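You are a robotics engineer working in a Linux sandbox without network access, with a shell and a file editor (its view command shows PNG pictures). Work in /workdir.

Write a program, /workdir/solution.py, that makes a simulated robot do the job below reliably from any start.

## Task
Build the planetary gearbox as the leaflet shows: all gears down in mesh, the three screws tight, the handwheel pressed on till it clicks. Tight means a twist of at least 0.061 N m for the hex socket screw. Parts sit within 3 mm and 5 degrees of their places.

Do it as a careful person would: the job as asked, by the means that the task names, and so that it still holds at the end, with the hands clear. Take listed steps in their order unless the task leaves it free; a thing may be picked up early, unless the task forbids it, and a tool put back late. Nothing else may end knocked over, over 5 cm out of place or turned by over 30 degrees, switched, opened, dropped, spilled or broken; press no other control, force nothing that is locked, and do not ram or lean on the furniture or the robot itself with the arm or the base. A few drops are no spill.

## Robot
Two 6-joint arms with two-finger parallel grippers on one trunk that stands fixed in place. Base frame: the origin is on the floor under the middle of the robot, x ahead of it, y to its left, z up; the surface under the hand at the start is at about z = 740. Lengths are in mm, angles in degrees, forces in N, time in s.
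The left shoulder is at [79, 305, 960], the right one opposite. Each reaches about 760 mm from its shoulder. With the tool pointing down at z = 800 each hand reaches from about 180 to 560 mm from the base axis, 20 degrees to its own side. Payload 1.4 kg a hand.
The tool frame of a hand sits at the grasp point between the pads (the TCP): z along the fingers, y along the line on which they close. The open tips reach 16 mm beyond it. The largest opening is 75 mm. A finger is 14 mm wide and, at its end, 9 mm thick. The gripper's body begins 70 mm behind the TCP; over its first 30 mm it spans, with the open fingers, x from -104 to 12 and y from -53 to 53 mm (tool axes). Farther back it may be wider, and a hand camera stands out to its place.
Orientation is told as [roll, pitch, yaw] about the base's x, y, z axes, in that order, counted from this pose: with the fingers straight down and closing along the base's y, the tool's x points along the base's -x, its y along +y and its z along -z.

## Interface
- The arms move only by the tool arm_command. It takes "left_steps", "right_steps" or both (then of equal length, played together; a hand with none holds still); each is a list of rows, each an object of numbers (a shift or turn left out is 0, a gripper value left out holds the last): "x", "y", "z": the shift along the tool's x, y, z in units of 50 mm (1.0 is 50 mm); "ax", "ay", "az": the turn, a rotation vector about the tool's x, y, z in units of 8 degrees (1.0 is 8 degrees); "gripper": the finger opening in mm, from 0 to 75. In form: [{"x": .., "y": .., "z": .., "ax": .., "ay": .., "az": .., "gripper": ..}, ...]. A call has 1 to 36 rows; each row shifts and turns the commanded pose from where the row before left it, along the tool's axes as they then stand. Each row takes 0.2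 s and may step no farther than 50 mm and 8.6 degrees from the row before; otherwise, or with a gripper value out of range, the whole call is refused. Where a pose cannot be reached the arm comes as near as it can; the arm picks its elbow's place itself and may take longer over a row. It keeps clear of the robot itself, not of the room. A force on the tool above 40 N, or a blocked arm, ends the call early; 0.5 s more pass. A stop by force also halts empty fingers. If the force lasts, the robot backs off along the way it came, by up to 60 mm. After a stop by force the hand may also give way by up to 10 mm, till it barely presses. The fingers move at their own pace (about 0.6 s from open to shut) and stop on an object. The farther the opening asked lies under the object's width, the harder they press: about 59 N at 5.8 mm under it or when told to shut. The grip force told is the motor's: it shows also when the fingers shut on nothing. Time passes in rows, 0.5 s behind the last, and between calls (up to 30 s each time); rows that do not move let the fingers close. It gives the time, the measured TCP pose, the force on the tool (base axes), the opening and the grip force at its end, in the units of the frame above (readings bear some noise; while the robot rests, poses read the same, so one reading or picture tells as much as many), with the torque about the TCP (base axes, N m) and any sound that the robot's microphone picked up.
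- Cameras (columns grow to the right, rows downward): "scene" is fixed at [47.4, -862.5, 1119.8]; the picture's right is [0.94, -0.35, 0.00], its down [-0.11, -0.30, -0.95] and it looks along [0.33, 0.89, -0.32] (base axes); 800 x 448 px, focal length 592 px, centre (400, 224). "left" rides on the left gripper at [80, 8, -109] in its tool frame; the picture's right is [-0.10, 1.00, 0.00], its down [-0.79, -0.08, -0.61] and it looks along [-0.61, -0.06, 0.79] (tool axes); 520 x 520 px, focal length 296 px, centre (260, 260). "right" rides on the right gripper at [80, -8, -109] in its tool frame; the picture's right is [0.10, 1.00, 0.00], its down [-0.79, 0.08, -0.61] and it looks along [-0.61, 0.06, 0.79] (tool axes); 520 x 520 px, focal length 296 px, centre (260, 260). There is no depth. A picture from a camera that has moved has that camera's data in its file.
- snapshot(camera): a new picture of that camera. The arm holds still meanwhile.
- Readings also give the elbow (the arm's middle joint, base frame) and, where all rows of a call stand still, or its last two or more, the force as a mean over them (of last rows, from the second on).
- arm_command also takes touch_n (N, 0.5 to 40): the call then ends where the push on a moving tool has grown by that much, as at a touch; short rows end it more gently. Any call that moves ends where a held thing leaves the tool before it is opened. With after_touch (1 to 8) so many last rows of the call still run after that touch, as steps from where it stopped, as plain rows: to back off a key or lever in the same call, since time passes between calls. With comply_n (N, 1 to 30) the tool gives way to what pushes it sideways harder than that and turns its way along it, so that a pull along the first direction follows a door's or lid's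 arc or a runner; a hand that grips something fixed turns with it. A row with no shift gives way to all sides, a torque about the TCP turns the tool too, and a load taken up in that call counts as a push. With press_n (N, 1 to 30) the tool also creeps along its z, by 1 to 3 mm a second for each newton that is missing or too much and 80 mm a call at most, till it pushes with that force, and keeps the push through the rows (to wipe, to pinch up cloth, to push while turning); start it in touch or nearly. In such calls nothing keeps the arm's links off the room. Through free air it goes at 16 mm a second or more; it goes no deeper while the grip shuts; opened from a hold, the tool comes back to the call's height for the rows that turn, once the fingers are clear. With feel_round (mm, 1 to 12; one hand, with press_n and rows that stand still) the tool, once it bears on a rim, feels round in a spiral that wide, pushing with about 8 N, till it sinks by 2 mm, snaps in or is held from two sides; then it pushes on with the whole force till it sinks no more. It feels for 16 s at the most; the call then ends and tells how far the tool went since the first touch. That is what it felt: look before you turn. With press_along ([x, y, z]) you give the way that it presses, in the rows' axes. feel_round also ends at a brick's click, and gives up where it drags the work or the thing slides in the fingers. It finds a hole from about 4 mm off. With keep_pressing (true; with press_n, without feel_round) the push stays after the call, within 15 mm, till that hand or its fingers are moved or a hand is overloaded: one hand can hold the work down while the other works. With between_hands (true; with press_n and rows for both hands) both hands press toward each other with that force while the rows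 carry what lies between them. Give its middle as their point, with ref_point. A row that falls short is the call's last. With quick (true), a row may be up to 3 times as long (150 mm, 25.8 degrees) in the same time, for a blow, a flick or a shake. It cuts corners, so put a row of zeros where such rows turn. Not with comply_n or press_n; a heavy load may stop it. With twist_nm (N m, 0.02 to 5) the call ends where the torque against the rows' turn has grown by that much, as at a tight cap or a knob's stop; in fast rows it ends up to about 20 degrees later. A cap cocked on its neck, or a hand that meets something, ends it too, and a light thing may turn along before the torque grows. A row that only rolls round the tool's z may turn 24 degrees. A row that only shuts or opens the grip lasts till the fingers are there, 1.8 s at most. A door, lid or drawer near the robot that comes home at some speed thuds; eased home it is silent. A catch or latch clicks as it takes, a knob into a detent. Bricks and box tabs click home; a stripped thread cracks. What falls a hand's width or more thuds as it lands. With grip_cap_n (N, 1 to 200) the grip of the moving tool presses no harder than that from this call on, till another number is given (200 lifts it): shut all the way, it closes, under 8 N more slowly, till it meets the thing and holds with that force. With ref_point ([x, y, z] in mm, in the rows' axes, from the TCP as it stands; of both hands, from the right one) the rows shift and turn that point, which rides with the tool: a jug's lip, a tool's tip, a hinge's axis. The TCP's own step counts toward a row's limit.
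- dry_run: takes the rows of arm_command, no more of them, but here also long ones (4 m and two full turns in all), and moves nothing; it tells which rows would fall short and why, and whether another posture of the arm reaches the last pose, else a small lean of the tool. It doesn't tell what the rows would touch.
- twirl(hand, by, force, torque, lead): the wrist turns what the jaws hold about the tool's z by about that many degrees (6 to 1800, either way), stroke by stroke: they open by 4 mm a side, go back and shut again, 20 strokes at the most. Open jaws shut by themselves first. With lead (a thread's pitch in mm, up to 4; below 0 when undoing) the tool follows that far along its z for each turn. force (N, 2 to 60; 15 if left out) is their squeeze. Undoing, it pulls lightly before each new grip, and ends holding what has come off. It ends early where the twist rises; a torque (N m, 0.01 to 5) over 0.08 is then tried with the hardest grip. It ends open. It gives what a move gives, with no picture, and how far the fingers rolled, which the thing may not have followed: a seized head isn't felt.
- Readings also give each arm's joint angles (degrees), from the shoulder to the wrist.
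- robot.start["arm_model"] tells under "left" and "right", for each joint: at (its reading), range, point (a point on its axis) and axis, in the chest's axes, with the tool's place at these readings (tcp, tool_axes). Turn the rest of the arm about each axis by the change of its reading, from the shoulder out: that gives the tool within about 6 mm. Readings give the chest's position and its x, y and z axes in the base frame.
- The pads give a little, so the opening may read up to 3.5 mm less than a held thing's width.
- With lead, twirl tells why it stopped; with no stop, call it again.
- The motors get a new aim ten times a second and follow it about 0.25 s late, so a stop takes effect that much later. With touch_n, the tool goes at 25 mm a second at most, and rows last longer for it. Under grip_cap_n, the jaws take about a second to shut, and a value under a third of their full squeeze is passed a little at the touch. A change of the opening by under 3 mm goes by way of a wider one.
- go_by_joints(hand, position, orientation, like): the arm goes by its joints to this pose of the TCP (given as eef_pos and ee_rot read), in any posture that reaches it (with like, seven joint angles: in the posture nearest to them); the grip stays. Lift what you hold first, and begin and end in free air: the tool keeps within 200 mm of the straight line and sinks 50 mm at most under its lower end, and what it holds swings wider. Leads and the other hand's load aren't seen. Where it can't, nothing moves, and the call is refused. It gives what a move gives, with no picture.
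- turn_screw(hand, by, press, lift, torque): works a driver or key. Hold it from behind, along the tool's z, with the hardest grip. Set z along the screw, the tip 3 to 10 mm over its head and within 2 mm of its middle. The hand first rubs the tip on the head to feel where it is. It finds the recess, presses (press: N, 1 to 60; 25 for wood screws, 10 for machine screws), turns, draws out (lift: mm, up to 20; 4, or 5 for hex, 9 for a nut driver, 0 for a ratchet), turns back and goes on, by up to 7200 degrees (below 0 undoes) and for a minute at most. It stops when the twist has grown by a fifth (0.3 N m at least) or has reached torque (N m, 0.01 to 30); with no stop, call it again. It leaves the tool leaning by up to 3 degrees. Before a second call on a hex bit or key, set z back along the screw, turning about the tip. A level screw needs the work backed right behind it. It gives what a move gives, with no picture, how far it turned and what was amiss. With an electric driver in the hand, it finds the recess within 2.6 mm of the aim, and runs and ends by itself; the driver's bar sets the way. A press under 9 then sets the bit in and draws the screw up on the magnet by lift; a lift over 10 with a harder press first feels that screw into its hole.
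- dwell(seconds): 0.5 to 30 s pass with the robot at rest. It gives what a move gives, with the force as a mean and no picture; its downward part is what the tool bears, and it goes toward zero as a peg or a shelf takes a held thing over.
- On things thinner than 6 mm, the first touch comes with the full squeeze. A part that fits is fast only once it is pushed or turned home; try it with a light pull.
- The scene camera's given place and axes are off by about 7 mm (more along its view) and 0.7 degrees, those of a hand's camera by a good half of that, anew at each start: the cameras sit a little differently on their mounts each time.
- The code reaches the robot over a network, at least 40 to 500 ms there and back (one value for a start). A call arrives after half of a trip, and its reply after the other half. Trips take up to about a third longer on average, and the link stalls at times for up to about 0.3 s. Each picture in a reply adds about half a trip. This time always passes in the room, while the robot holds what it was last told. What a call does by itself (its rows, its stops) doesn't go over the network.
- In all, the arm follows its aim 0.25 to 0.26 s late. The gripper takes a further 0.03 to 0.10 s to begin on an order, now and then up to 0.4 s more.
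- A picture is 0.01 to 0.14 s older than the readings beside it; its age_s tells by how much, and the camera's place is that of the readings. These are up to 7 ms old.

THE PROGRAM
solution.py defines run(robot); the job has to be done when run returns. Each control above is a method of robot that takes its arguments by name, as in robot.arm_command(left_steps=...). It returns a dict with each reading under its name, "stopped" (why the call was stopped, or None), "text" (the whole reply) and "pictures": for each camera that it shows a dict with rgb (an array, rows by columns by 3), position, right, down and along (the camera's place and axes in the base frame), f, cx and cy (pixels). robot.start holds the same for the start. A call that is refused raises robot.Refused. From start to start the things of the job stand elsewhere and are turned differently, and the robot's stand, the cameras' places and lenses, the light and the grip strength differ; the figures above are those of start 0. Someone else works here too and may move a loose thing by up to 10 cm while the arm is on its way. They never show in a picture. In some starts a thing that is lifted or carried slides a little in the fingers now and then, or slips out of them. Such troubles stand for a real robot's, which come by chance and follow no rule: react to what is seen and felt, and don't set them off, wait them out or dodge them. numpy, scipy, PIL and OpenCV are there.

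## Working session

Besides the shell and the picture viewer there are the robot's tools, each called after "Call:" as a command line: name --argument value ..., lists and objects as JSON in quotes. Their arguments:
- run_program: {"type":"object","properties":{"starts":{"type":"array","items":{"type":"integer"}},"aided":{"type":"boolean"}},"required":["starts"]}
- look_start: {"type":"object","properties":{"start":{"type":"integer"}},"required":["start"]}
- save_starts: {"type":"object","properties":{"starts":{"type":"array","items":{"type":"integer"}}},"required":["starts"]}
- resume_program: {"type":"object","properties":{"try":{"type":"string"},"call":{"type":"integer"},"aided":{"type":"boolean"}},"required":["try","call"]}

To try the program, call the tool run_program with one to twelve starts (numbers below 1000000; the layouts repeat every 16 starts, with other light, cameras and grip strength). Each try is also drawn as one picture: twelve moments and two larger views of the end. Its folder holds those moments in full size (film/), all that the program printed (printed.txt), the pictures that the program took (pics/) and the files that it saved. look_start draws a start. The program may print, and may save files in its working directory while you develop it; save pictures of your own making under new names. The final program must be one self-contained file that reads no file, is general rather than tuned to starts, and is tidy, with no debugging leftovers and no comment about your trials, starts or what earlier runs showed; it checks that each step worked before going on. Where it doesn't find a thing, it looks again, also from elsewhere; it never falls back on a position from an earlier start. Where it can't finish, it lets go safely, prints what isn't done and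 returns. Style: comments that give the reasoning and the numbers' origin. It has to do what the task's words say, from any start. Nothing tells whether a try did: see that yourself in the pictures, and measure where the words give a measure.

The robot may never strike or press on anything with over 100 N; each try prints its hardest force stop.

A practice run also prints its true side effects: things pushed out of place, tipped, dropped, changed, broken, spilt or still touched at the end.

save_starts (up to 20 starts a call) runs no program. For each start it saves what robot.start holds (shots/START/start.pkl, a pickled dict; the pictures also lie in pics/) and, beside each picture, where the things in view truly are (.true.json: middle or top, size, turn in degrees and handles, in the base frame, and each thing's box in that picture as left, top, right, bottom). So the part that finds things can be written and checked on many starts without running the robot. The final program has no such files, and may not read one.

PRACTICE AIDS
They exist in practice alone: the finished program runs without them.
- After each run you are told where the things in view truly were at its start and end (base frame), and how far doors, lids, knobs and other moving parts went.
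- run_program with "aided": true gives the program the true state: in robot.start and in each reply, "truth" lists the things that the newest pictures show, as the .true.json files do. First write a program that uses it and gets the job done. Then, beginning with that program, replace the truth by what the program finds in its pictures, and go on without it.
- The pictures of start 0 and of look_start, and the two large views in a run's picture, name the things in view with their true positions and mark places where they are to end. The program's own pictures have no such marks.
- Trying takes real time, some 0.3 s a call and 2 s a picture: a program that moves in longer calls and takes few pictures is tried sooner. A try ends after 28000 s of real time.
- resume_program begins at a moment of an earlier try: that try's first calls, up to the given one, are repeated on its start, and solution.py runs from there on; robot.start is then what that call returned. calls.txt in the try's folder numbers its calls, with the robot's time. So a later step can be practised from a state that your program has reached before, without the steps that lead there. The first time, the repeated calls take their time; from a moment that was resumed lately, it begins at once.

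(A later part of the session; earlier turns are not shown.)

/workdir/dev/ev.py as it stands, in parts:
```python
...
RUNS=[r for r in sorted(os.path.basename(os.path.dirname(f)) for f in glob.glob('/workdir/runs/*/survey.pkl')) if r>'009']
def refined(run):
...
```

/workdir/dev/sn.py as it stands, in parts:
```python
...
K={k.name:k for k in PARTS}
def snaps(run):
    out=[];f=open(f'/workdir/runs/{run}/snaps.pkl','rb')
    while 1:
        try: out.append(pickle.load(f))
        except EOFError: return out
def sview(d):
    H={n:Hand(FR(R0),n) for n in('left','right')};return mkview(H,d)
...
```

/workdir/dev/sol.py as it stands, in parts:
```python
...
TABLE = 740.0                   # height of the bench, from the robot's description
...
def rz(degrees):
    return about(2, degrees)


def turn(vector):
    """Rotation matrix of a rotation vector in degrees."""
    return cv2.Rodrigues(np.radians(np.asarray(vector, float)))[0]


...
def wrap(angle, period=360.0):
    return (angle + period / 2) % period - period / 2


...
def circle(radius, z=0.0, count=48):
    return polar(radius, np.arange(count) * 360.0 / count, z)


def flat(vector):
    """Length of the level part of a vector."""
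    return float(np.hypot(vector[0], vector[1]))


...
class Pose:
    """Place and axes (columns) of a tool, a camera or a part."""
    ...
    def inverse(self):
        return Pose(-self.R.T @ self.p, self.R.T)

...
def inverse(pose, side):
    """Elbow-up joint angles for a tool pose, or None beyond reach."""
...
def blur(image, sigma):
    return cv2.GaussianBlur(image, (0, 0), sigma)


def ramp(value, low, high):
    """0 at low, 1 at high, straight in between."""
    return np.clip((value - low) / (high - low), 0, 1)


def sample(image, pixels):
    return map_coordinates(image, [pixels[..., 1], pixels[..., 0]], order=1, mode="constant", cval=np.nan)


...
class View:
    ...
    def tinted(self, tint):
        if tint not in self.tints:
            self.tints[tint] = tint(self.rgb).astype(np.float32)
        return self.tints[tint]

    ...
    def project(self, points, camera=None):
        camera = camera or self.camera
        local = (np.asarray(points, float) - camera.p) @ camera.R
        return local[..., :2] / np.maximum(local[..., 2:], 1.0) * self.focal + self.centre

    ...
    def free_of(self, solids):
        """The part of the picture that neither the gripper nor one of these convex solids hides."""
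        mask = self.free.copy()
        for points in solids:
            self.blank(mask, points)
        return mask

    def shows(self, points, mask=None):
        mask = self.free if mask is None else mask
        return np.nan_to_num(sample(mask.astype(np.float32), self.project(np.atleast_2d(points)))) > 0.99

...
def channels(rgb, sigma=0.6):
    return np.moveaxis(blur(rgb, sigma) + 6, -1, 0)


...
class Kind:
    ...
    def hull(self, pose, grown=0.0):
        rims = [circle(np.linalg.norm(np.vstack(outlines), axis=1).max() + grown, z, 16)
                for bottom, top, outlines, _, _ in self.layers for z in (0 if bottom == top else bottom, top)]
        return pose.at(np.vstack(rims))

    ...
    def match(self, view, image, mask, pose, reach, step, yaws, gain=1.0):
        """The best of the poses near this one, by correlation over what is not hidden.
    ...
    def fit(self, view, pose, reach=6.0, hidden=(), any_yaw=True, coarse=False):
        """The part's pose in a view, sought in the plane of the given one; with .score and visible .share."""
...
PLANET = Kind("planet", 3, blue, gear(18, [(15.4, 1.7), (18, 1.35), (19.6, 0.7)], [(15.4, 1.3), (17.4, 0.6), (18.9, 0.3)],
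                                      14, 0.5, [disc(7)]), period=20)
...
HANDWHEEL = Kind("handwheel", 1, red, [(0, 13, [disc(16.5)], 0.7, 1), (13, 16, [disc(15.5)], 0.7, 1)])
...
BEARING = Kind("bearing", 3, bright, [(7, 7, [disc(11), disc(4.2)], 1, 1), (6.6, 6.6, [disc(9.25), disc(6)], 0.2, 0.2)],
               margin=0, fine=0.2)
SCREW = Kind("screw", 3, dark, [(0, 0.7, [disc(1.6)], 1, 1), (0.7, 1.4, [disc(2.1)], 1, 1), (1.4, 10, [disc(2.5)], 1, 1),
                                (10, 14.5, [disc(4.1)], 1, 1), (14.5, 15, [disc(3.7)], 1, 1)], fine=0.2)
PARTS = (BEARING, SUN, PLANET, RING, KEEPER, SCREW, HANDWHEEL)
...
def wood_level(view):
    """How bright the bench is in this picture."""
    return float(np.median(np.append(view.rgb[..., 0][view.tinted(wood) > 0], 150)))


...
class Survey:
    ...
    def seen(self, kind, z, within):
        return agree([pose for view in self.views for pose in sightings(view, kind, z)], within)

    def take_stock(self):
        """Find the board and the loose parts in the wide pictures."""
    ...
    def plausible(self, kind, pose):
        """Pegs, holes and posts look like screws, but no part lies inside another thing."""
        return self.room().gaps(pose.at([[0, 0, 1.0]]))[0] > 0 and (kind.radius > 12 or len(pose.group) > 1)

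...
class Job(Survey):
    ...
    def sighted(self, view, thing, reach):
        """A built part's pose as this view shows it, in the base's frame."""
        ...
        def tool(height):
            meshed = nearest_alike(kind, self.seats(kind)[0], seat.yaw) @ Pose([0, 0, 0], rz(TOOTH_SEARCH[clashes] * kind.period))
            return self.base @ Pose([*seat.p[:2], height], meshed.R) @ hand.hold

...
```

```bash
cd /workdir && awk '/^== planet \[471.5/,/^!! trouble/' runs/025_start103/log.txt | grep -vE "^ base|   #|     mesh" | cut -c1-140 | head -75; awk '/^== handwheel/,/^!! trouble/' runs/025_start103/log.txt | cut -c1-140 | head -24
```

```text
== planet [471.5 330.3 740.0] direct left 0 0.00 0.57 0.63 3.57 t 391.70
 refind planet [-0.6 0.9 0.0] 0.14 0.96 1.00
 touch [0.6 0.5 -1.8] [0.1 -0.2 -0.0] [0.2 -0.5 3.9]
 refind planet [0.3 0.4 0.0] 0.28 0.92 1.00
 at grasp [-0.3 0.1 1.5]
 shut 37.70 51.20 [-0.2 0.1 0.8]
 held [1.3 -0.0 16.7] [1.1 0.1 -0.0] 0.04 0.86 0.94 37.70
 held [4.9 0.4 16.7] [3.6 0.5 -0.0] -0.48 0.79 0.94 37.70
   gear sun gear [-0.6 -0.4 0.0] 1.36 0.87 0.92
   gear planet [-0.2 -0.9 0.0] -0.19 0.97 0.97
   gear planet [-0.1 -0.4 0.0] 0.22 0.97 1.00
 held [4.7 0.4 16.7] [-0.2 -0.0 0.0] -0.40 0.78 0.94 37.70
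   gear sun gear [-0.4 -0.3 0.0] 0.91 0.81 0.89
   gear planet [-0.3 -0.9 0.0] -0.09 0.97 0.97
   gear planet [-0.2 -0.4 0.0] 0.18 0.97 1.00
 @ trial [0.1 1.8 31.9 -0.2 0.0 -0.1] [0.3 0.4 0.8 -0.5 0.0 0.0]
 @ in [0.1 0.2 25.6 -0.3 0.2 0.1] [-1.3 1.7 8.4] aside [0.0 0.0 0.0] 0 0
 @ on [0.1 -0.4 25.2 -0.3 -0.2 0.2] [0.3 -2.1 11.6]
 @ rocked [-0.1 -0.0 25.0 -0.6 -0.7 0.3] [0.0 -1.5 10.5]
 held [4.6 0.4 16.7] [-0.1 -0.1 0.0] 0.15 0.80 0.94 37.70
   gear sun gear [-0.4 -0.3 0.0] 0.97 0.83 0.85
   gear planet [-0.3 -0.8 0.0] -0.34 0.97 0.97
   gear planet [-0.3 -0.3 0.0] 0.11 0.97 1.00
 @ down [-0.4 0.5 26.4 -0.7 -0.7 0.4] [0.0 -1.5 10.5]
 @ in [0.6 -0.8 26.9 0.1 -0.2 0.4] [-1.8 2.6 9.1] aside [0.2 -0.3 0.0] 0 0
 @ on [0.2 -1.6 26.5 0.1 -0.5 0.4] [0.5 -2.0 11.7]
 @ rocked [-1.3 -1.3 26.4 -0.1 -1.0 0.7] [0.2 -2.6 10.7]
 held [4.6 0.4 16.7] [-0.0 0.0 0.0] -0.02 0.80 0.94 37.70
   gear sun gear [-0.6 -0.2 -0.0] 0.73 0.84 0.90
   gear planet [-0.2 -0.7 0.0] -0.42 0.97 0.98
   gear planet [-0.2 -0.3 0.0] 0.03 0.97 1.00
 @ down [-0.4 -1.2 26.4 -0.2 -1.2 0.7] [0.2 -2.6 10.7]
 @ in [1.0 0.1 27.0 4.1 -0.1 0.3] [-2.2 0.1 9.6] aside [0.5 0.3 0.0] -0.70 0
 @ on [1.2 -0.3 26.4 4.0 -0.6 0.4] [-0.2 -1.0 10.8]
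 @ rocked [-0.2 -0.2 26.5 3.8 -1.4 0.2] [-0.6 -1.0 9.7]
 held [4.7 0.4 16.7] [0.1 -0.0 -0.0] 0.03 0.79 0.94 37.70
   gear sun gear [-0.6 -0.2 0.0] 1.06 0.82 0.88
   gear planet [-0.3 -0.8 0.0] -0.22 0.96 0.97
   gear planet [-0.3 -0.3 0.0] 0.19 0.97 1.00
 @ down [-0.6 -0.1 26.5 3.9 -1.3 0.3] [-0.6 -1.0 9.7]
 @ in [0.5 -0.1 26.7 -3.7 -0.0 0.3] [-1.6 0.1 10.2] aside [0.5 0.4 0.0] 0.70 0
 @ on [0.7 -0.6 26.5 -3.8 -0.6 0.6] [0.2 -2.0 10.8]
 @ rocked [-1.2 -1.6 22.8 -4.0 -1.8 0.6] [-0.5 -1.4 9.3]
 held [4.3 0.4 16.7] [-0.4 -0.0 0.0] 0.02 0.82 0.94 37.70
   gear sun gear [-0.3 -0.3 0.0] 0.30 0.82 0.80
   gear planet [-0.2 -0.8 0.0] -0.22 0.97 0.98
   gear planet [-0.1 -0.3 0.0] 0.08 0.97 1.00
 @ down [-1.5 -1.8 22.3 -3.9 -1.9 0.6] [-0.5 -1.4 9.3]
 @ in [2.2 1.5 26.3 8.2 -0.1 0.4] [-0.4 -1.0 8.9] aside [1.4 0.7 0.0] 0 0.70
 @ on [1.2 0.9 25.9 8.2 -0.6 0.6] [0.3 -1.3 10.3]
 @ rocked [0.5 0.6 26.0 7.6 -1.2 0.4] [-1.1 0.1 9.3]
 held [4.7 0.4 16.7] [0.3 -0.0 -0.0] 0.27 0.78 0.94 37.70
   gear sun gear [-0.6 -0.2 0.0] 0.87 0.85 0.90
   gear planet [-0.4 -0.8 0.0] -0.34 0.96 0.97
   gear planet [-0.3 -0.3 -0.0] 0.16 0.97 1.00
 @ down [1.0 0.5 26.4 7.8 -1.1 0.3] [-1.1 0.1 9.3]
 @ in [-0.2 0.1 26.6 -7.6 -0.2 0.1] [-1.9 0.2 10.7] aside [0.8 1.1 0.0] 0 -0.70
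 @ on [-0.7 -1.0 26.2 -7.6 -0.5 0.3] [-1.8 0.9 9.6]
 @ rocked [-2.5 -0.5 16.7 -8.1 -1.6 0.4] [0.8 -1.8 8.4]
 held [4.1 0.3 16.7] [-0.6 -0.1 0.0] 0.69 0.83 0.94 37.70
   gear sun gear [-0.2 -0.1 -0.0] 8.65 0.83 0.62
   gear planet [-0.7 -0.6 0.0] -3.96 0.97 0.98
   gear planet [-0.1 -0.4 -0.0] -1.28 0.97 1.00
 @ down [-3.6 -0.2 16.2 -7.0 -1.7 0.6] [0.8 -1.8 8.4]
 @ in [1.1 0.5 26.1 -10.7 -0.3 0.3] [-1.0 1.2 7.7] aside [1.7 1.0 0.0] -1.40 0
 @ on [1.1 -0.1 25.8 -10.9 -0.8 0.3] [-0.8 -0.2 11.4]
 @ rocked [-0.0 -0.3 25.6 -11.2 -1.5 0.7] [-0.4 -1.3 11.2]
 held [4.4 0.5 16.7] [0.4 0.2 -0.0] -0.71 0.81 0.94 37.70
   gear sun gear [-0.9 0.3 -0.0] 10.19 0.80 0.89
   gear planet [-0.6 -0.4 -0.0] -5.30 0.97 0.98
   gear planet [-0.6 -0.1 -0.0] -2.99 0.97 1.00
 @ down [0.3 0.1 26.0 -12.7 -1.3 0.5] [-0.4 -1.3 11.2]
 @ in [2.8 1.3 26.7 -2.7 0.1 0.3] [-1.0 0.9 8.7] aside [1.0 0.8 0.0] 1.40 0
 @ on [2.8 0.7 26.3 -2.8 -0.1 0.4] [-0.2 0.7 9.3]
 @ rocked [1.8 0.4 26.2 -3.0 -0.6 0.5] [-0.3 -0.7 10.4]
== handwheel [379.5 -268.4 740.0] relay right 35 0.00 0.14 7.35 5.10 t 1712.70
 refind handwheel [-5.2 0.4 0.0] 0.00 0.88 1.00
   # 155 find
 touch [-2.9 -0.1 -3.6] [-0.3 0.0 0.1] [-6.3 -0.3 14.4]
 refind handwheel [-2.5 -1.1 0.0] 0.00 0.53 1.00
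   # 156 find
!! trouble the handwheel is not where it was
== handwheel [379.4 -268.4 740.0] relay right 35 0.00 0.14 7.43 5.10 t 1760.50
 refind handwheel [-5.1 -0.1 0.0] 0.00 0.87 1.00
   # 157 find
 touch [-1.7 0.2 -3.2] [-0.3 -0.1 0.1] [-5.5 -0.9 13.4]
 refind handwheel [-2.6 -0.2 0.0] 0.00 0.54 1.00
   # 158 find
!! trouble the handwheel is not where it was
== handwheel [379.2 -268.5 740.0] relay right 35 0.00 0.14 6.91 5.10 t 1848.90
 refind handwheel [-4.9 0.1 0.0] 0.00 0.87 1.00
   # 159 find
 touch [-2.1 -0.3 -3.4] [-0.2 0.0 0.3] [-6.0 -0.6 14.6]
 refind handwheel [-2.6 -0.1 0.0] 0.00 0.56 1.00
   # 160 find
 at grasp [0.5 -0.3 1.5]
 shut 29.20 51.20 [-0.8 -0.8 1.6]
   # 161 held
 held [11.9 -5.2 12.0] [8.5 -6.1 -5.9] 0.00 0.46 0.79 29.20
```

```bash
cd /workdir && awk '/^== planet \[471.5/,/^!! trouble/' runs/025_start103/log.txt | grep "#" | head -5; for r in runs/02[1235]_start*; do grep -H "^ held" $r/log.txt | awk -v r=$r '{gsub(/[][]/,""); if ($6>1.6||$6<-1.6||$7>1.6||$7<-1.6) print r,$3,$4,$5,"|",$6,$7,$8,"|",$9,$10,$11,$12}'; done
```

```text
   # 39 find
   # 40 find
   # 41 held
   # 42 held
   # 43 held
runs/021_start55 -3.1 0.1 31.5 | -2.0 0.3 -0.0 | -0.09 0.88 0.52 8.40
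runs/022_start65 23.7 -0.2 19.9 | -0.4 1.7 -0.0 | 0.03 0.80 0.93 14.70
runs/022_start71 -1.2 0.1 32.7 | -1.8 0.0 0.0 | -0.53 0.90 0.59 8.50
runs/023_start80 1.4 6.2 21.7 | -1.8 6.7 2.0 | 0.00 0.66 0.59 20.40
runs/023_start80 3.0 10.2 19.9 | 1.6 4.1 -1.8 | 0.00 0.64 0.36 20.40
runs/023_start80 3.7 1.2 18.6 | 2.7 1.2 -0.3 | 2.98 0.74 0.94 37.20
runs/023_start80 -7.0 -50.8 16.3 | -6.4 0.8 0.0 | 0.50 0.87 0.73 10.50
runs/023_start83 -0.5 -0.2 16.6 | -1.3 -1.8 -0.0 | 0.00 0.67 0.78 20.40
runs/023_start83 -8.6 -50.9 16.2 | -6.4 0.3 -0.0 | 1.87 0.82 0.73 10.50
runs/025_start103 -1.7 -0.1 16.4 | -1.5 -2.9 -0.0 | 0.00 0.75 0.79 20.60
runs/025_start103 -5.0 -0.4 16.5 | -5.1 -0.6 -0.6 | 0.00 0.30 0.79 20.30
runs/025_start103 2.9 0.4 18.1 | 2.6 -0.0 0.3 | 0.15 0.88 0.95 37.60
runs/025_start103 4.9 0.4 16.7 | 3.6 0.5 -0.0 | -0.48 0.79 0.94 37.70
runs/025_start103 5.1 0.2 16.5 | 4.0 0.8 -0.0 | -0.26 0.84 0.94 37.40
runs/025_start103 0.5 49.8 17.6 | -1.7 -2.2 -0.0 | -1.87 0.81 0.79 9.10
runs/025_start103 11.9 -5.2 12.0 | 8.5 -6.1 -5.9 | 0.00 0.46 0.79 29.20
runs/025_start103 3.2 4.3 18.1 | -0.3 3.4 0.2 | 0.00 0.50 0.78 29.20
runs/025_start103 4.9 -0.6 16.6 | 2.9 0.4 -0.0 | 0.00 0.77 0.89 32.30
runs/025_start103 3.2 0.8 16.6 | -1.7 1.3 0.0 | 0.00 0.75 0.90 32.30
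runs/025_start103 5.8 1.7 16.6 | 2.6 0.9 -0.0 | 0.00 0.81 0.90 32.30
runs/025_start103 4.0 1.1 16.6 | -1.8 -0.5 0.0 | 0.00 0.80 0.90 32.30
runs/025_start103 2.1 0.8 16.6 | -2.6 -1.0 0.0 | 0.00 0.77 0.90 32.30
runs/025_start103 5.1 1.7 16.6 | 3.0 0.9 -0.0 | 0.00 0.79 0.90 32.30
runs/025_start103 2.1 0.7 16.6 | -3.0 -1.0 0.0 | 0.00 0.76 0.90 32.30
runs/025_start98 -1.9 -0.1 16.7 | -1.9 -0.4 0.0 | 0.00 0.76 0.78 20.50
runs/025_start98 3.9 0.1 15.9 | 2.7 0.3 -0.7 | -0.56 0.84 0.92 37.70
runs/025_start98 1.6 0.1 16.3 | 2.1 0.8 -0.0 | 0.29 0.89 0.94 37.60
runs/025_start98 2.3 0.0 16.6 | 1.9 -0.5 -0.2 | -0.51 0.82 0.93 37.40
runs/025_start98 0.3 52.1 20.1 | -2.7 2.1 0.0 | 1.56 0.88 0.76 9.30
runs/025_start99 -8.2 50.7 16.3 | -6.4 -0.2 -0.0 | -1.87 0.86 0.76 10.60
runs/025_start99 1.1 0.2 18.0 | 2.1 1.3 -0.0 | 0.00 0.84 0.91 32.20
runs/025_start99 -0.8 -0.1 18.0 | -1.9 -0.3 0.0 | 0.00 0.81 0.91 32.20
```

```bash
cd /workdir && grep -B1 "^ held" runs/025_start103/log.txt | grep -v "^--" | paste - - | awk '{gsub(/[][]/,""); if ($8>1.6||$8<-1.6||$9>1.6||$9<-1.6) print $2}' | tr '\n' ' '; cd dev; python3 sn.py 025_start103 150 300 4 40 41 42 43 162 163 164 165 156 161; 
```

```text
2 13 30 42 55 61 161 162 165 166 167 168 170 171 172 
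```

View /workdir/view/a.png

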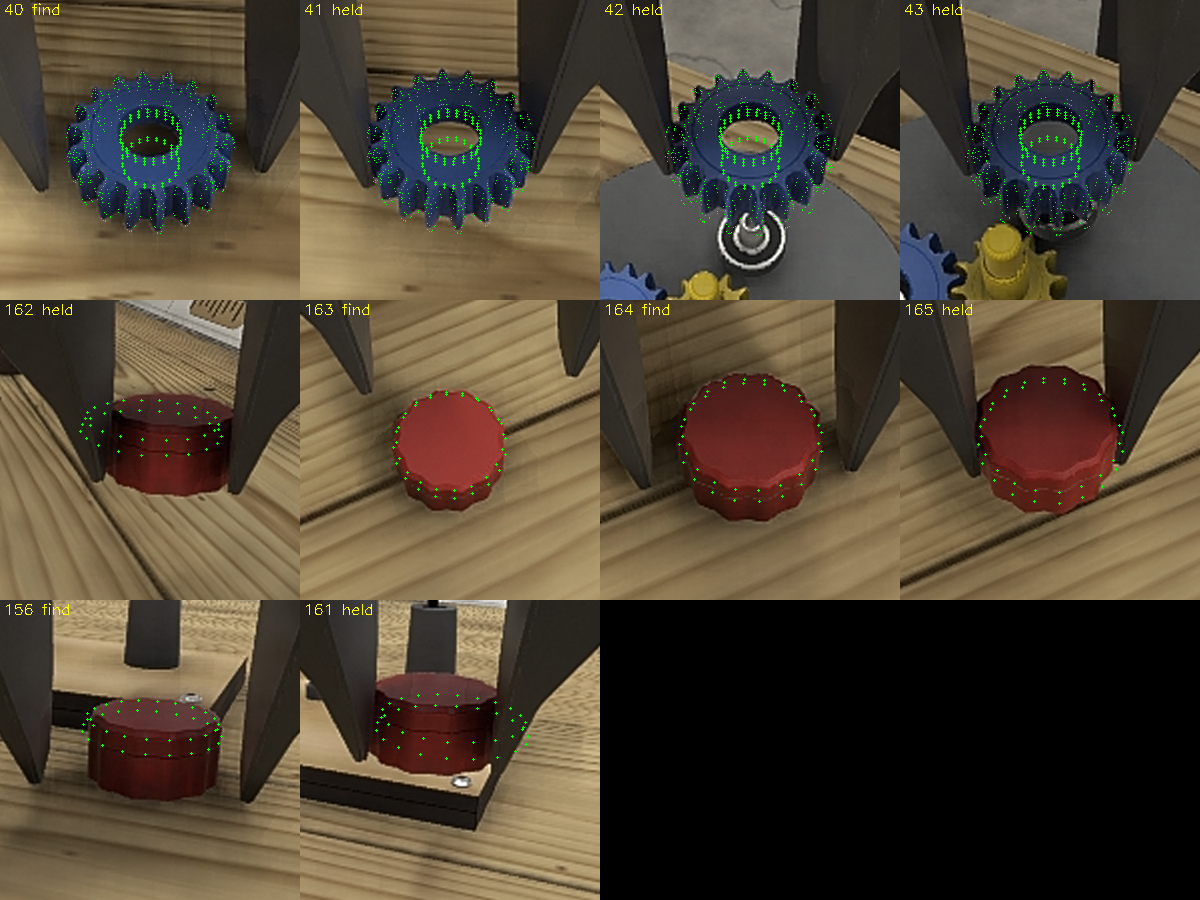

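```bash
cd /workdir/dev && cat > t37.py <<'EOF'
from sn import *
from scipy.optimize import minimize
def full(v,k,pose):
    image,mask=v.tinted(k.tint),v.free.astype(np.float32)
    pose=k.fit(v,pose,3,any_yaw=False);s0=pose.score;gain=pose.gain
    mid=Pose([0,0,k.height/2])
    def at(x):
        c=pose@mid;sight=c.p-v.camera.p
        return Pose(c.p+sight*x[0]/abs(sight@v.tool.R[:,2]),turn(v.tool.R[:,1]*x[1])@c.R)@mid.inverse()
    f=lambda x:-k.match(v,image,mask,at(x),1.5,k.fine,[0.],gain).score
    r=minimize(f,[0,0],method='Nelder-Mead',options=dict(initial_simplex=[[0,0],[3,0],[0,4]],xatol=.2,fatol=1e-3))
    return k.match(v,image,mask,at(r.x),1.5,k.fine,[0.],gain),s0,r.x
for run in sys.argv[2:]:
    for i,d in enumerate(snaps(run)):
        if d['tag']=='held' and d['kind'].startswith(sys.argv[1]):
            v=sview(d);k=K[d['kind']];p,s0,x=full(v,k,Pose(*d['pose']))
            print(run,i,'mid',v.tool.inverse().at(p.at([0,0,k.height/2])).round(1),'d,tilt',x.round(1),'score %.2f -> %.2f'%(s0,p.score),'open',d['opening'])
EOF
timeout 500 python3 t37.py planet 025_start103 025_start98 | awk 'NR<=14 || NR>=21' | cut -c1-120
```

```text
025_start103 29 mid [2.8 0.5 8.7] d,tilt [-2.1  1.4] score 0.90 -> 0.90 open 37.6
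025_start103 30 mid [ 2.6  0.2 13.5] d,tilt [2.3 3.7] score 0.88 -> 0.90 open 37.6
025_start103 31 mid [ 1.6  0.1 14.6] d,tilt [3.4 2.1] score 0.88 -> 0.90 open 37.6
025_start103 35 mid [3.2 0.1 7.2] d,tilt [-2.2  1. ] score 0.86 -> 0.86 open 37.7
025_start103 36 mid [ 0.  -0.  11.3] d,tilt [ 1.9 -1.7] score 0.87 -> 0.87 open 37.7
025_start103 37 mid [-0.4 -0.1 11.6] d,tilt [ 2.1 -0.8] score 0.89 -> 0.90 open 37.7
025_start103 41 mid [1.4 0.  9.3] d,tilt [-0.3 -1.1] score 0.86 -> 0.86 open 37.7
025_start103 42 mid [ 2.9  0.2 12.7] d,tilt [3. 0.] score 0.79 -> 0.80 open 37.7
025_start103 43 mid [ 2.9  0.2 13. ] d,tilt [3.3 3.2] score 0.78 -> 0.80 open 37.7
025_start103 44 mid [ 2.7  0.1 13.1] d,tilt [3.4 3.9] score 0.80 -> 0.82 open 37.7
025_start103 45 mid [ 3.3  0.2 12.1] d,tilt [2.5 4.2] score 0.80 -> 0.82 open 37.7
025_start103 46 mid [ 2.5  0.1 13.5] d,tilt [3.8 3.2] score 0.79 -> 0.82 open 37.7
025_start103 47 mid [ 1.2  0.  14.6] d,tilt [4.9 2.1] score 0.81 -> 0.84 open 37.7
025_start103 48 mid [ 2.6  0.1 13.3] d,tilt [3.7 4.1] score 0.78 -> 0.81 open 37.7
025_start103 57 mid [ 4.9  0.3 10.3] d,tilt [0.9 4.6] score 0.80 -> 0.82 open 37.4
025_start98 26 mid [-3.3 -0.3 16.4] d,tilt [ 7.1 -3.9] score 0.84 -> 0.85 open 37.7
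025_start98 27 mid [-1.  -0.1 13.1] d,tilt [ 3.9 -3.8] score 0.80 -> 0.81 open 37.7
025_start98 30 mid [ 2.8 -0.3  7.4] d,tilt [-2.4  2. ] score 0.86 -> 0.86 open 37.7
025_start98 31 mid [ 2.1 -0.3  8.4] d,tilt [-1.4  0.7] score 0.86 -> 0.86 open 37.7
025_start98 32 mid [-0.9 -0.  11.9] d,tilt [2.1 0.9] score 0.86 -> 0.86 open 37.7
025_start98 36 mid [1.4 0.  9.5] d,tilt [0.2 0.1] score 0.89 -> 0.89 open 37.6
025_start98 37 mid [ 1.4 -0.   9.3] d,tilt [0. 0.] score 0.89 -> 0.89 open 37.6
025_start98 40 mid [ 1.7 -0.3  7.5] d,tilt [-2.2  1. ] score 0.84 -> 0.84 open 37.7
025_start98 41 mid [-1.4 -0.  10.3] d,tilt [ 0.5 -3.4] score 0.85 -> 0.86 open 37.7
025_start98 42 mid [ 1.7 -0.3  7.5] d,tilt [-2.3  1.6] score 0.81 -> 0.82 open 37.7
025_start98 46 mid [4.9 0.3 5.2] d,tilt [-4.4  2.3] score 0.82 -> 0.82 open 37.4
025_start98 47 mid [7.  0.4 2.2] d,tilt [-7.4  3.7] score 0.79 -> 0.80 open 37.4
025_start98 50 mid [ 3.  -0.5  6.9] d,tilt [-2.8  1.9] score 0.85 -> 0.85 open 37.5
025_start98 51 mid [ 3.  -0.5  6.8] d,tilt [-2.8  0.9] score 0.88 -> 0.88 open 37.5
025_start98 52 mid [ 0.5 -0.1  9.7] d,tilt [-0.   0.9] score 0.89 -> 0.89 open 37.5
```

```bash
cd /workdir/dev && cat > t38.py <<'EOF'
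from sn import *
import copy
from multiprocessing import Pool
def even(t,c,n=9):
    def f(rgb):
        im=t(rgb).astype(np.float32);return im/(blur(cv2.dilate(im,np.ones((n,n),np.uint8)),n/4)+c)
    return f
def sat(t,c): return lambda rgb:(lambda x:x/(x+c))(t(rgb))
def red2(rgb):
    r,g,b=channels(rgb);return ramp(r/g,1.3,1.8)*ramp(b/g,0.65,0.8)
def blue2(rgb):
    r,g,b=channels(rgb);return ramp(b/r,1.05,1.7)
def variants(k):
    def mk(t,side=None):
        c=copy.copy(k);c.tint=t
        if side: c.layers=[(a,b,o,side,f) for a,b,o,s,f in k.layers]
        return c
    V={'old':k,'even':mk(even(k.tint,6),.8),'sat':mk(sat(k.tint,12),.8)}
    if k is HANDWHEEL: V['ratio']=mk(red2,1)
    if k is PLANET: V['ratio']=mk(blue2,1)
    return V
def f(run):
    cv2.setNumThreads(1);out=[];seq=None
    k=[k for k in PARTS if k.name.startswith(sys.argv[1])][0];V=variants(k)
    for i,d in enumerate(snaps(run)):
        if d['kind']!=k.name or d['tag'] not in('held','find'): continue
        v=sview(d);pose=Pose(*d['pose'])
        if d['tag']=='find': seq=None;last=(v,pose);continue
        if seq is None:
            ref=v.tool.inverse()@pose;seq=[i];out.append(seq)
            g=last[0].tool.inverse()@last[1]
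        if len(seq)>3: continue
        seq.append([[*v.tool.inverse().at((p:=c.fit(v,v.tool@ref,5,any_yaw=False)).p)[:2],p.score] for c in V.values()])
    return run,list(V),[(s[0],np.array(s[1:])) for s in out if len(s)>2]
if __name__=='__main__':
    A=[]
    for run,names,seqs in Pool(2).imap(f,sys.argv[2:] or [os.path.basename(os.path.dirname(p)) for os in [__import__('os')] for p in sorted(glob.glob('../runs/02[235]*/snaps.pkl'))]):
        for i,a in seqs:
            d=a[1:,:,:2]-a[0,:,:2];A+=[np.column_stack([x,y]) for x,y in zip(d,a[1:,:,2])]
            if np.abs(d).max()>1.5: print(run,i,' | '.join(' '.join('%.1f'%x for x in d[:,n,0]) for n in range(len(names))))
    A=np.array(A)
    for n,nm in enumerate(names): print(nm,len(A),'|dx| pct',np.percentile(np.abs(A[:,n,0]),[50,75,90]),'|dy|',np.percentile(np.abs(A[:,n,1]),[50,90]),'score',np.percentile(A[:,n,2],[5,50]))
EOF
for k in planet handwheel sun; do timeout 250 python3 t38.py $k 2>&1 | tail -22; done
```

```text
023_start80 56 -0.7 2.0 | -0.7 1.1 | -0.8 -1.0 | -0.7 -1.3
025_start103 29 2.6 2.5 | 2.7 2.6 | 3.0 2.8 | 3.2 2.8
025_start103 41 3.6 3.4 | 3.7 3.7 | 4.1 4.1 | 4.3 4.4
old 41 |dx| pct [0.2  0.53 1.96] |dy| [0.11 0.42] score [0.77 0.85]
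even 41 |dx| pct [0.28 0.55 1.07] |dy| [0.1  0.32] score [0.78 0.9 ]
sat 41 |dx| pct [0.28 0.77 1.08] |dy| [0.11 0.3 ] score [0.76 0.88]
ratio 41 |dx| pct [0.33 0.73 1.32] |dy| [0.08 0.26] score [0.75 0.87]
025_start103 165 -1.0 0.1 | -0.5 -0.6 | -0.3 -0.3 | -0.5 -0.6
025_start99 145 -1.7 -1.6 | 0.0 0.0 | 0.3 0.2 | 0.5 0.4
old 5 |dx| pct [1.02 1.57 1.65] |dy| [0.64 1.63] score [0.73 0.76]
even 5 |dx| pct [0.14 0.54 0.57] |dy| [0.12 0.27] score [0.79 0.9 ]
sat 5 |dx| pct [0.3  0.32 0.91] |dy| [0.13 0.87] score [0.81 0.92]
ratio 5 |dx| pct [0.5  0.54 0.56] |dy| [0.17 0.21] score [0.68 0.94]
old 18 |dx| pct [0.49 0.62 0.79] |dy| [0.08 0.24] score [0.87 0.89]
even 18 |dx| pct [0.47 0.67 0.75] |dy| [0.06 0.25] score [0.89 0.92]
sat 18 |dx| pct [0.38 0.58 0.72] |dy| [0.09 0.29] score [0.93 0.95]
```

```bash
cd /workdir && awk '/^== bearing \[459.7/,/^== sun/' runs/025_start103/log.txt | grep -vE "^ base|     mesh" | cut -c1-140 | head -32; cd dev; python3 sn.py 025_start103 90 250 5 1 2 3 4 11 12 13 14 15 16 
```

```text
== bearing [459.7 -199.6 752.0] direct right -7 4.67 0.08 5.25 7.83 t 197.10
 refind bearing [2.0 -0.6 0.0] 0.00 0.93 1.00
   # 12 find
 pegs 19.40 False 0.66
 touch [-0.7 0.3 -1.8] [-0.3 -0.2 0.2] [-0.2 0.4 3.5]
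 at grasp [0.0 0.8 0.5]
 shut 20.30 50.60 [-0.5 -0.0 -0.0]
   # 13 held
 held [-5.0 -0.4 16.5] [-5.1 -0.6 -0.6] 0.00 0.30 0.79 20.30
   # 14 held
 held [-1.2 -0.0 16.9] [-1.3 -0.2 -0.2] 0.00 0.82 0.78 20.30
   # 15 held
 held [-1.2 -0.0 16.9] [0.0 -0.0 0.0] 0.00 0.83 0.78 20.30
 @ trial [-0.9 -0.7 33.0 -0.3 0.2 0.3] [0.4 0.5 0.6 -0.5 0.0 0.0]
 @ in [1.1 0.5 28.9 -0.2 -0.1 0.3] [0.8 2.2 4.0] aside [0.0 0.0 0.0] 0 0
 @ on [1.9 1.2 27.5 -0.1 -0.1 0.3] [-1.7 -1.8 9.4]
   # 16 held
 held [-1.6 -0.0 17.5] [-0.0 -0.0 -0.0] 0.00 0.83 0.78 20.30
 @ down [1.0 0.8 28.6 -0.1 -0.1 0.4] [-1.7 -1.8 9.4]
 @ in [0.1 -0.5 29.6 -0.2 -0.3 0.1] [1.5 2.3 5.2] aside [-0.4 -0.3 0.0] 0 0
 @ on [0.8 -0.1 27.1 -0.0 -0.2 0.3] [-0.1 0.6 8.9]
   # 17 held
 held [-2.5 0.1 18.7] [-0.0 -0.0 -0.0] 0.00 0.83 0.79 20.30
 @ down [1.2 0.4 27.1 0.0 -0.2 0.3] [-0.1 0.6 8.9]
 @ in [-1.2 -0.7 28.2 -0.5 -0.3 -0.1] [-0.6 -2.2 2.7] aside [-1.0 -0.5 0.0] -0.70 0
 @ on [-0.9 -0.4 27.3 -0.5 -0.3 -0.1] [-0.9 0.6 9.0]
   # 18 held
 held [-2.5 0.1 18.7] [-0.0 0.0 -0.0] 0.00 0.84 0.79 20.30
 @ down [-0.7 -0.6 27.2 -0.6 -0.3 -0.1] [-0.9 0.6 9.0]
 @ in [0.8 0.3 28.2 -0.1 -0.2 0.0] [0.7 1.5 3.8] aside [-0.9 -0.1 0.0] 0.70 0
 @ on [0.9 1.1 27.3 -0.0 -0.2 0.1] [-0.2 0.4 9.0]
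   # 19 held
```

View /workdir/view/a.png

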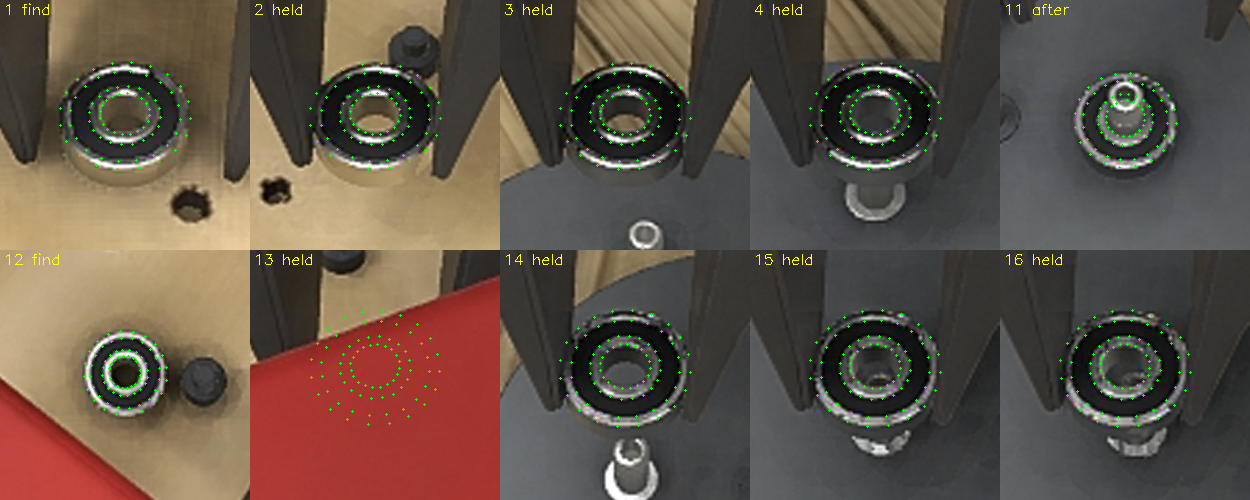

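```bash
cd /workdir/dev && cat > t39.py <<'EOF'
from t38 import *
def f(run):
    cv2.setNumThreads(1);out=[]
    for i,d in enumerate(snaps(run)):
        k=K[d['kind']]
        if k in(BEARING,SCREW) or d['tag'] not in('after','find'): continue
        V=variants(k);v=sview(d);pose=Pose(*d['pose'])
        r=[c.fit(v,pose,3) for c in (V['old'],V['even'],V.get('ratio',V['sat']))]
        out.append((k.name,d['tag'],[[*(rz(-v.tool.yaw-180)@(p.p-r[0].p))[:2],wrap(p.yaw-r[0].yaw,k.period or 1),p.score,p.gain] for p in r]))
    return out
if __name__=='__main__':
    A=sum(Pool(2).map(f,['023_start80','023_start83','025_start99','025_start98','025_start103','022_start65']),[])
    for key in sorted({a[:2] for a in A}):
        B=np.array([a[2] for a in A if a[:2]==key]);print(key,len(B))
        for n,nm in enumerate(('old','even','alt')): print('   ',nm,'d',B[:,n,:3].mean(0),B[:,n,:3].std(0),'score',np.percentile(B[:,n,3],[0,10,50]),'gain',np.percentile(B[:,n,4],[10,50,90]))
EOF
timeout 500 python3 t39.py 2>&1 | tail -42
cat > t40.py <<'EOF'
from ev import *
from multiprocessing import Pool
def tone(p):
    v=p.view;pts=p.at(np.vstack([circle(9,0,16),circle(14,0,16)]));ok=v.shows(pts,v.free_of([SCREW.hull(p,2)]))
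    c=np.array([np.median(sample(v.rgb[...,k],v.project(pts[ok]))) for k in range(3)])
    return [c[0]/wood_level(v),c[0]/c[1],c[2]/c[1]]
def f(run):
    cv2.setNumThreads(1);sol.note=lambda *a:0
    j=refined(run);j.take_stock();out=[]
    j.loose=[t for t in j.loose if t.kind is not SCREW]
    tr=[p for k,p,t in j.true if k is SCREW]
    for c in j.seen(SCREW,TABLE,11):
        if not j.plausible(SCREW,c) or c.weight<.4: continue
        lab='T' if min(flat(p-c.p) for p in tr)<14 or c.weight>2 else 'P' if c.p[1]>j.base.p[1]+400 else 'F'
        sc=[pose.score for px,pose,w in sum([p.view.sighted[SCREW] for p in c.group],[]) if flat(pose.p-c.p)<14]
        out.append((lab,run,c.p[:2],c.weight,np.median(sc),np.median([tone(p) for p in c.group],0)))
    return out
if __name__=='__main__':
    A=sum(Pool(2).map(f,RUNS),[]);pickle.dump(A,open('/tmp/t40.pkl','wb'))
    for lab in 'TPF':
        B=np.array([[a[3],a[4],*a[5]] for a in A if a[0]==lab]);print(lab,len(B));print(np.percentile(B,[0,5,50,95,100],axis=0).T)
EOF
```

```text
('handwheel', 'after') 2
    old d [0. 0. 0.] [0. 0. 0.] score [0.96 0.96 0.96] gain [0.66 0.69 0.72]
    even d [0.1  0.01 0.  ] [0.02 0.03 0.  ] score [0.96 0.97 0.97] gain [0.63 0.67 0.7 ]
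    alt d [ 0.68 -0.04  0.  ] [0.16 0.07 0.  ] score [0.94 0.94 0.94] gain [0.99 1.   1.01]
('handwheel', 'find') 10
    old d [0. 0. 0.] [0. 0. 0.] score [0.53 0.54 0.87] gain [0.3  0.71 2.2 ]
    even d [ 1.22 -0.08  0.  ] [0.86 0.17 0.  ] score [0.64 0.65 0.86] gain [0.43 0.9  2.2 ]
    alt d [ 3.01 -0.05  0.  ] [1.95 0.19 0.  ] score [0.78 0.78 0.94] gain [0.5  0.91 1.38]
('keeper', 'after') 6
    old d [0. 0. 0.] [0. 0. 0.] score [0.84 0.85 0.87] gain [0.31 0.62 0.79]
    even d [0.07 0.01 0.03] [0.05 0.04 0.02] score [0.83 0.84 0.86] gain [0.3  0.37 0.47]
    alt d [ 0.28  0.   -0.03] [0.12 0.12 0.12] score [0.4  0.48 0.56] gain [0.49 0.7  0.83]
('keeper', 'find') 19
    old d [0. 0. 0.] [0. 0. 0.] score [0.14 0.8  0.92] gain [0.36 0.6  0.75]
    even d [-0.1   0.29  0.39] [0.76 1.25 1.73] score [0.13 0.91 0.98] gain [0.3  0.4  0.56]
    alt d [0.17 0.27 0.47] [0.95 1.08 1.96] score [0.12 0.86 0.95] gain [1.02 1.12 1.17]
('planet', 'after') 15
    old d [0. 0. 0.] [0. 0. 0.] score [0.93 0.96 0.96] gain [0.3  0.34 0.45]
    even d [ 0.05 -0.01  0.01] [0.03 0.03 0.03] score [0.93 0.95 0.96] gain [0.3  0.3  0.37]
    alt d [ 0.69 -0.02  0.07] [0.15 0.05 0.18] score [0.86 0.87 0.9 ] gain [0.6  0.66 0.73]
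('planet', 'find') 46
    old d [0. 0. 0.] [0. 0. 0.] score [0.83 0.9  0.95] gain [0.3  0.42 0.77]
    even d [ 0.15 -0.01 -0.03] [0.14 0.04 0.09] score [0.87 0.91 0.94] gain [0.3  0.35 0.61]
    alt d [ 0.97 -0.01 -0.08] [0.33 0.09 0.25] score [0.88 0.9  0.91] gain [0.63 0.75 0.87]
('ring gear', 'after') 5
    old d [0. 0. 0.] [0. 0. 0.] score [0.88 0.9  0.92] gain [0.61 0.63 0.68]
    even d [ 0.06  0.   -0.  ] [0.02 0.05 0.01] score [0.87 0.89 0.91] gain [0.51 0.54 0.56]
    alt d [0.31 0.06 0.05] [0.06 0.25 0.06] score [0.81 0.83 0.87] gain [0.66 0.72 0.75]
('ring gear', 'find') 10
    old d [0. 0. 0.] [0. 0. 0.] score [0.77 0.8  0.89] gain [1.24 1.35 1.44]
    even d [ 0.01  0.01 -0.02] [0.06 0.09 0.08] score [0.81 0.83 0.93] gain [0.94 1.   1.12]
    alt d [ 0.12  0.03 -0.02] [0.13 0.18 0.08] score [0.76 0.84 0.95] gain [1.11 1.17 1.24]
('sun gear', 'after') 6
    old d [0. 0. 0.] [0. 0. 0.] score [0.89 0.89 0.91] gain [0.74 0.81 0.82]
    even d [ 0.01 -0.02 -0.06] [0.02 0.01 0.1 ] score [0.92 0.92 0.94] gain [0.85 0.93 0.97]
    alt d [ 0.41 -0.    0.12] [0.04 0.03 0.33] score [0.95 0.95 0.96] gain [1.13 1.18 1.2 ]
('sun gear', 'find') 12
    old d [0. 0. 0.] [0. 0. 0.] score [0.89 0.9  0.92] gain [0.85 1.   1.17]
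    even d [-0.09 -0.01 -0.08] [0.1  0.04 0.14] score [0.93 0.94 0.95] gain [1.01 1.1  1.18]
    alt d [ 0.08 -0.    0.03] [0.16 0.03 0.15] score [0.96 0.96 0.97] gain [1.21 1.26 1.31]
```

```bash
cd /workdir/dev && timeout 570 python3 t40.py 2>&1 | tail -30
```

```text
T 69
[[0.56 1.79 4.91 7.68 8.67]
 [0.67 0.83 0.93 0.94 0.95]
 [0.79 0.86 0.96 1.11 1.17]
 [1.12 1.13 1.15 1.18 1.18]
 [0.68 0.69 0.71 0.73 0.76]]
P 59
[[0.4  0.43 0.81 1.31 1.68]
 [0.64 0.66 0.76 0.84 0.86]
 [0.44 1.12 1.19 1.27 1.33]
 [0.89 1.12 1.14 1.16 1.16]
 [0.69 0.71 0.75 0.77 0.92]]
F 8
[[0.41 0.44 0.55 0.77 0.82]
 [0.61 0.61 0.81 0.93 0.93]
 [0.81 0.84 0.94 0.96 0.96]
 [1.09 1.11 1.17 1.22 1.24]
 [0.63 0.66 0.7  0.74 0.74]]
```

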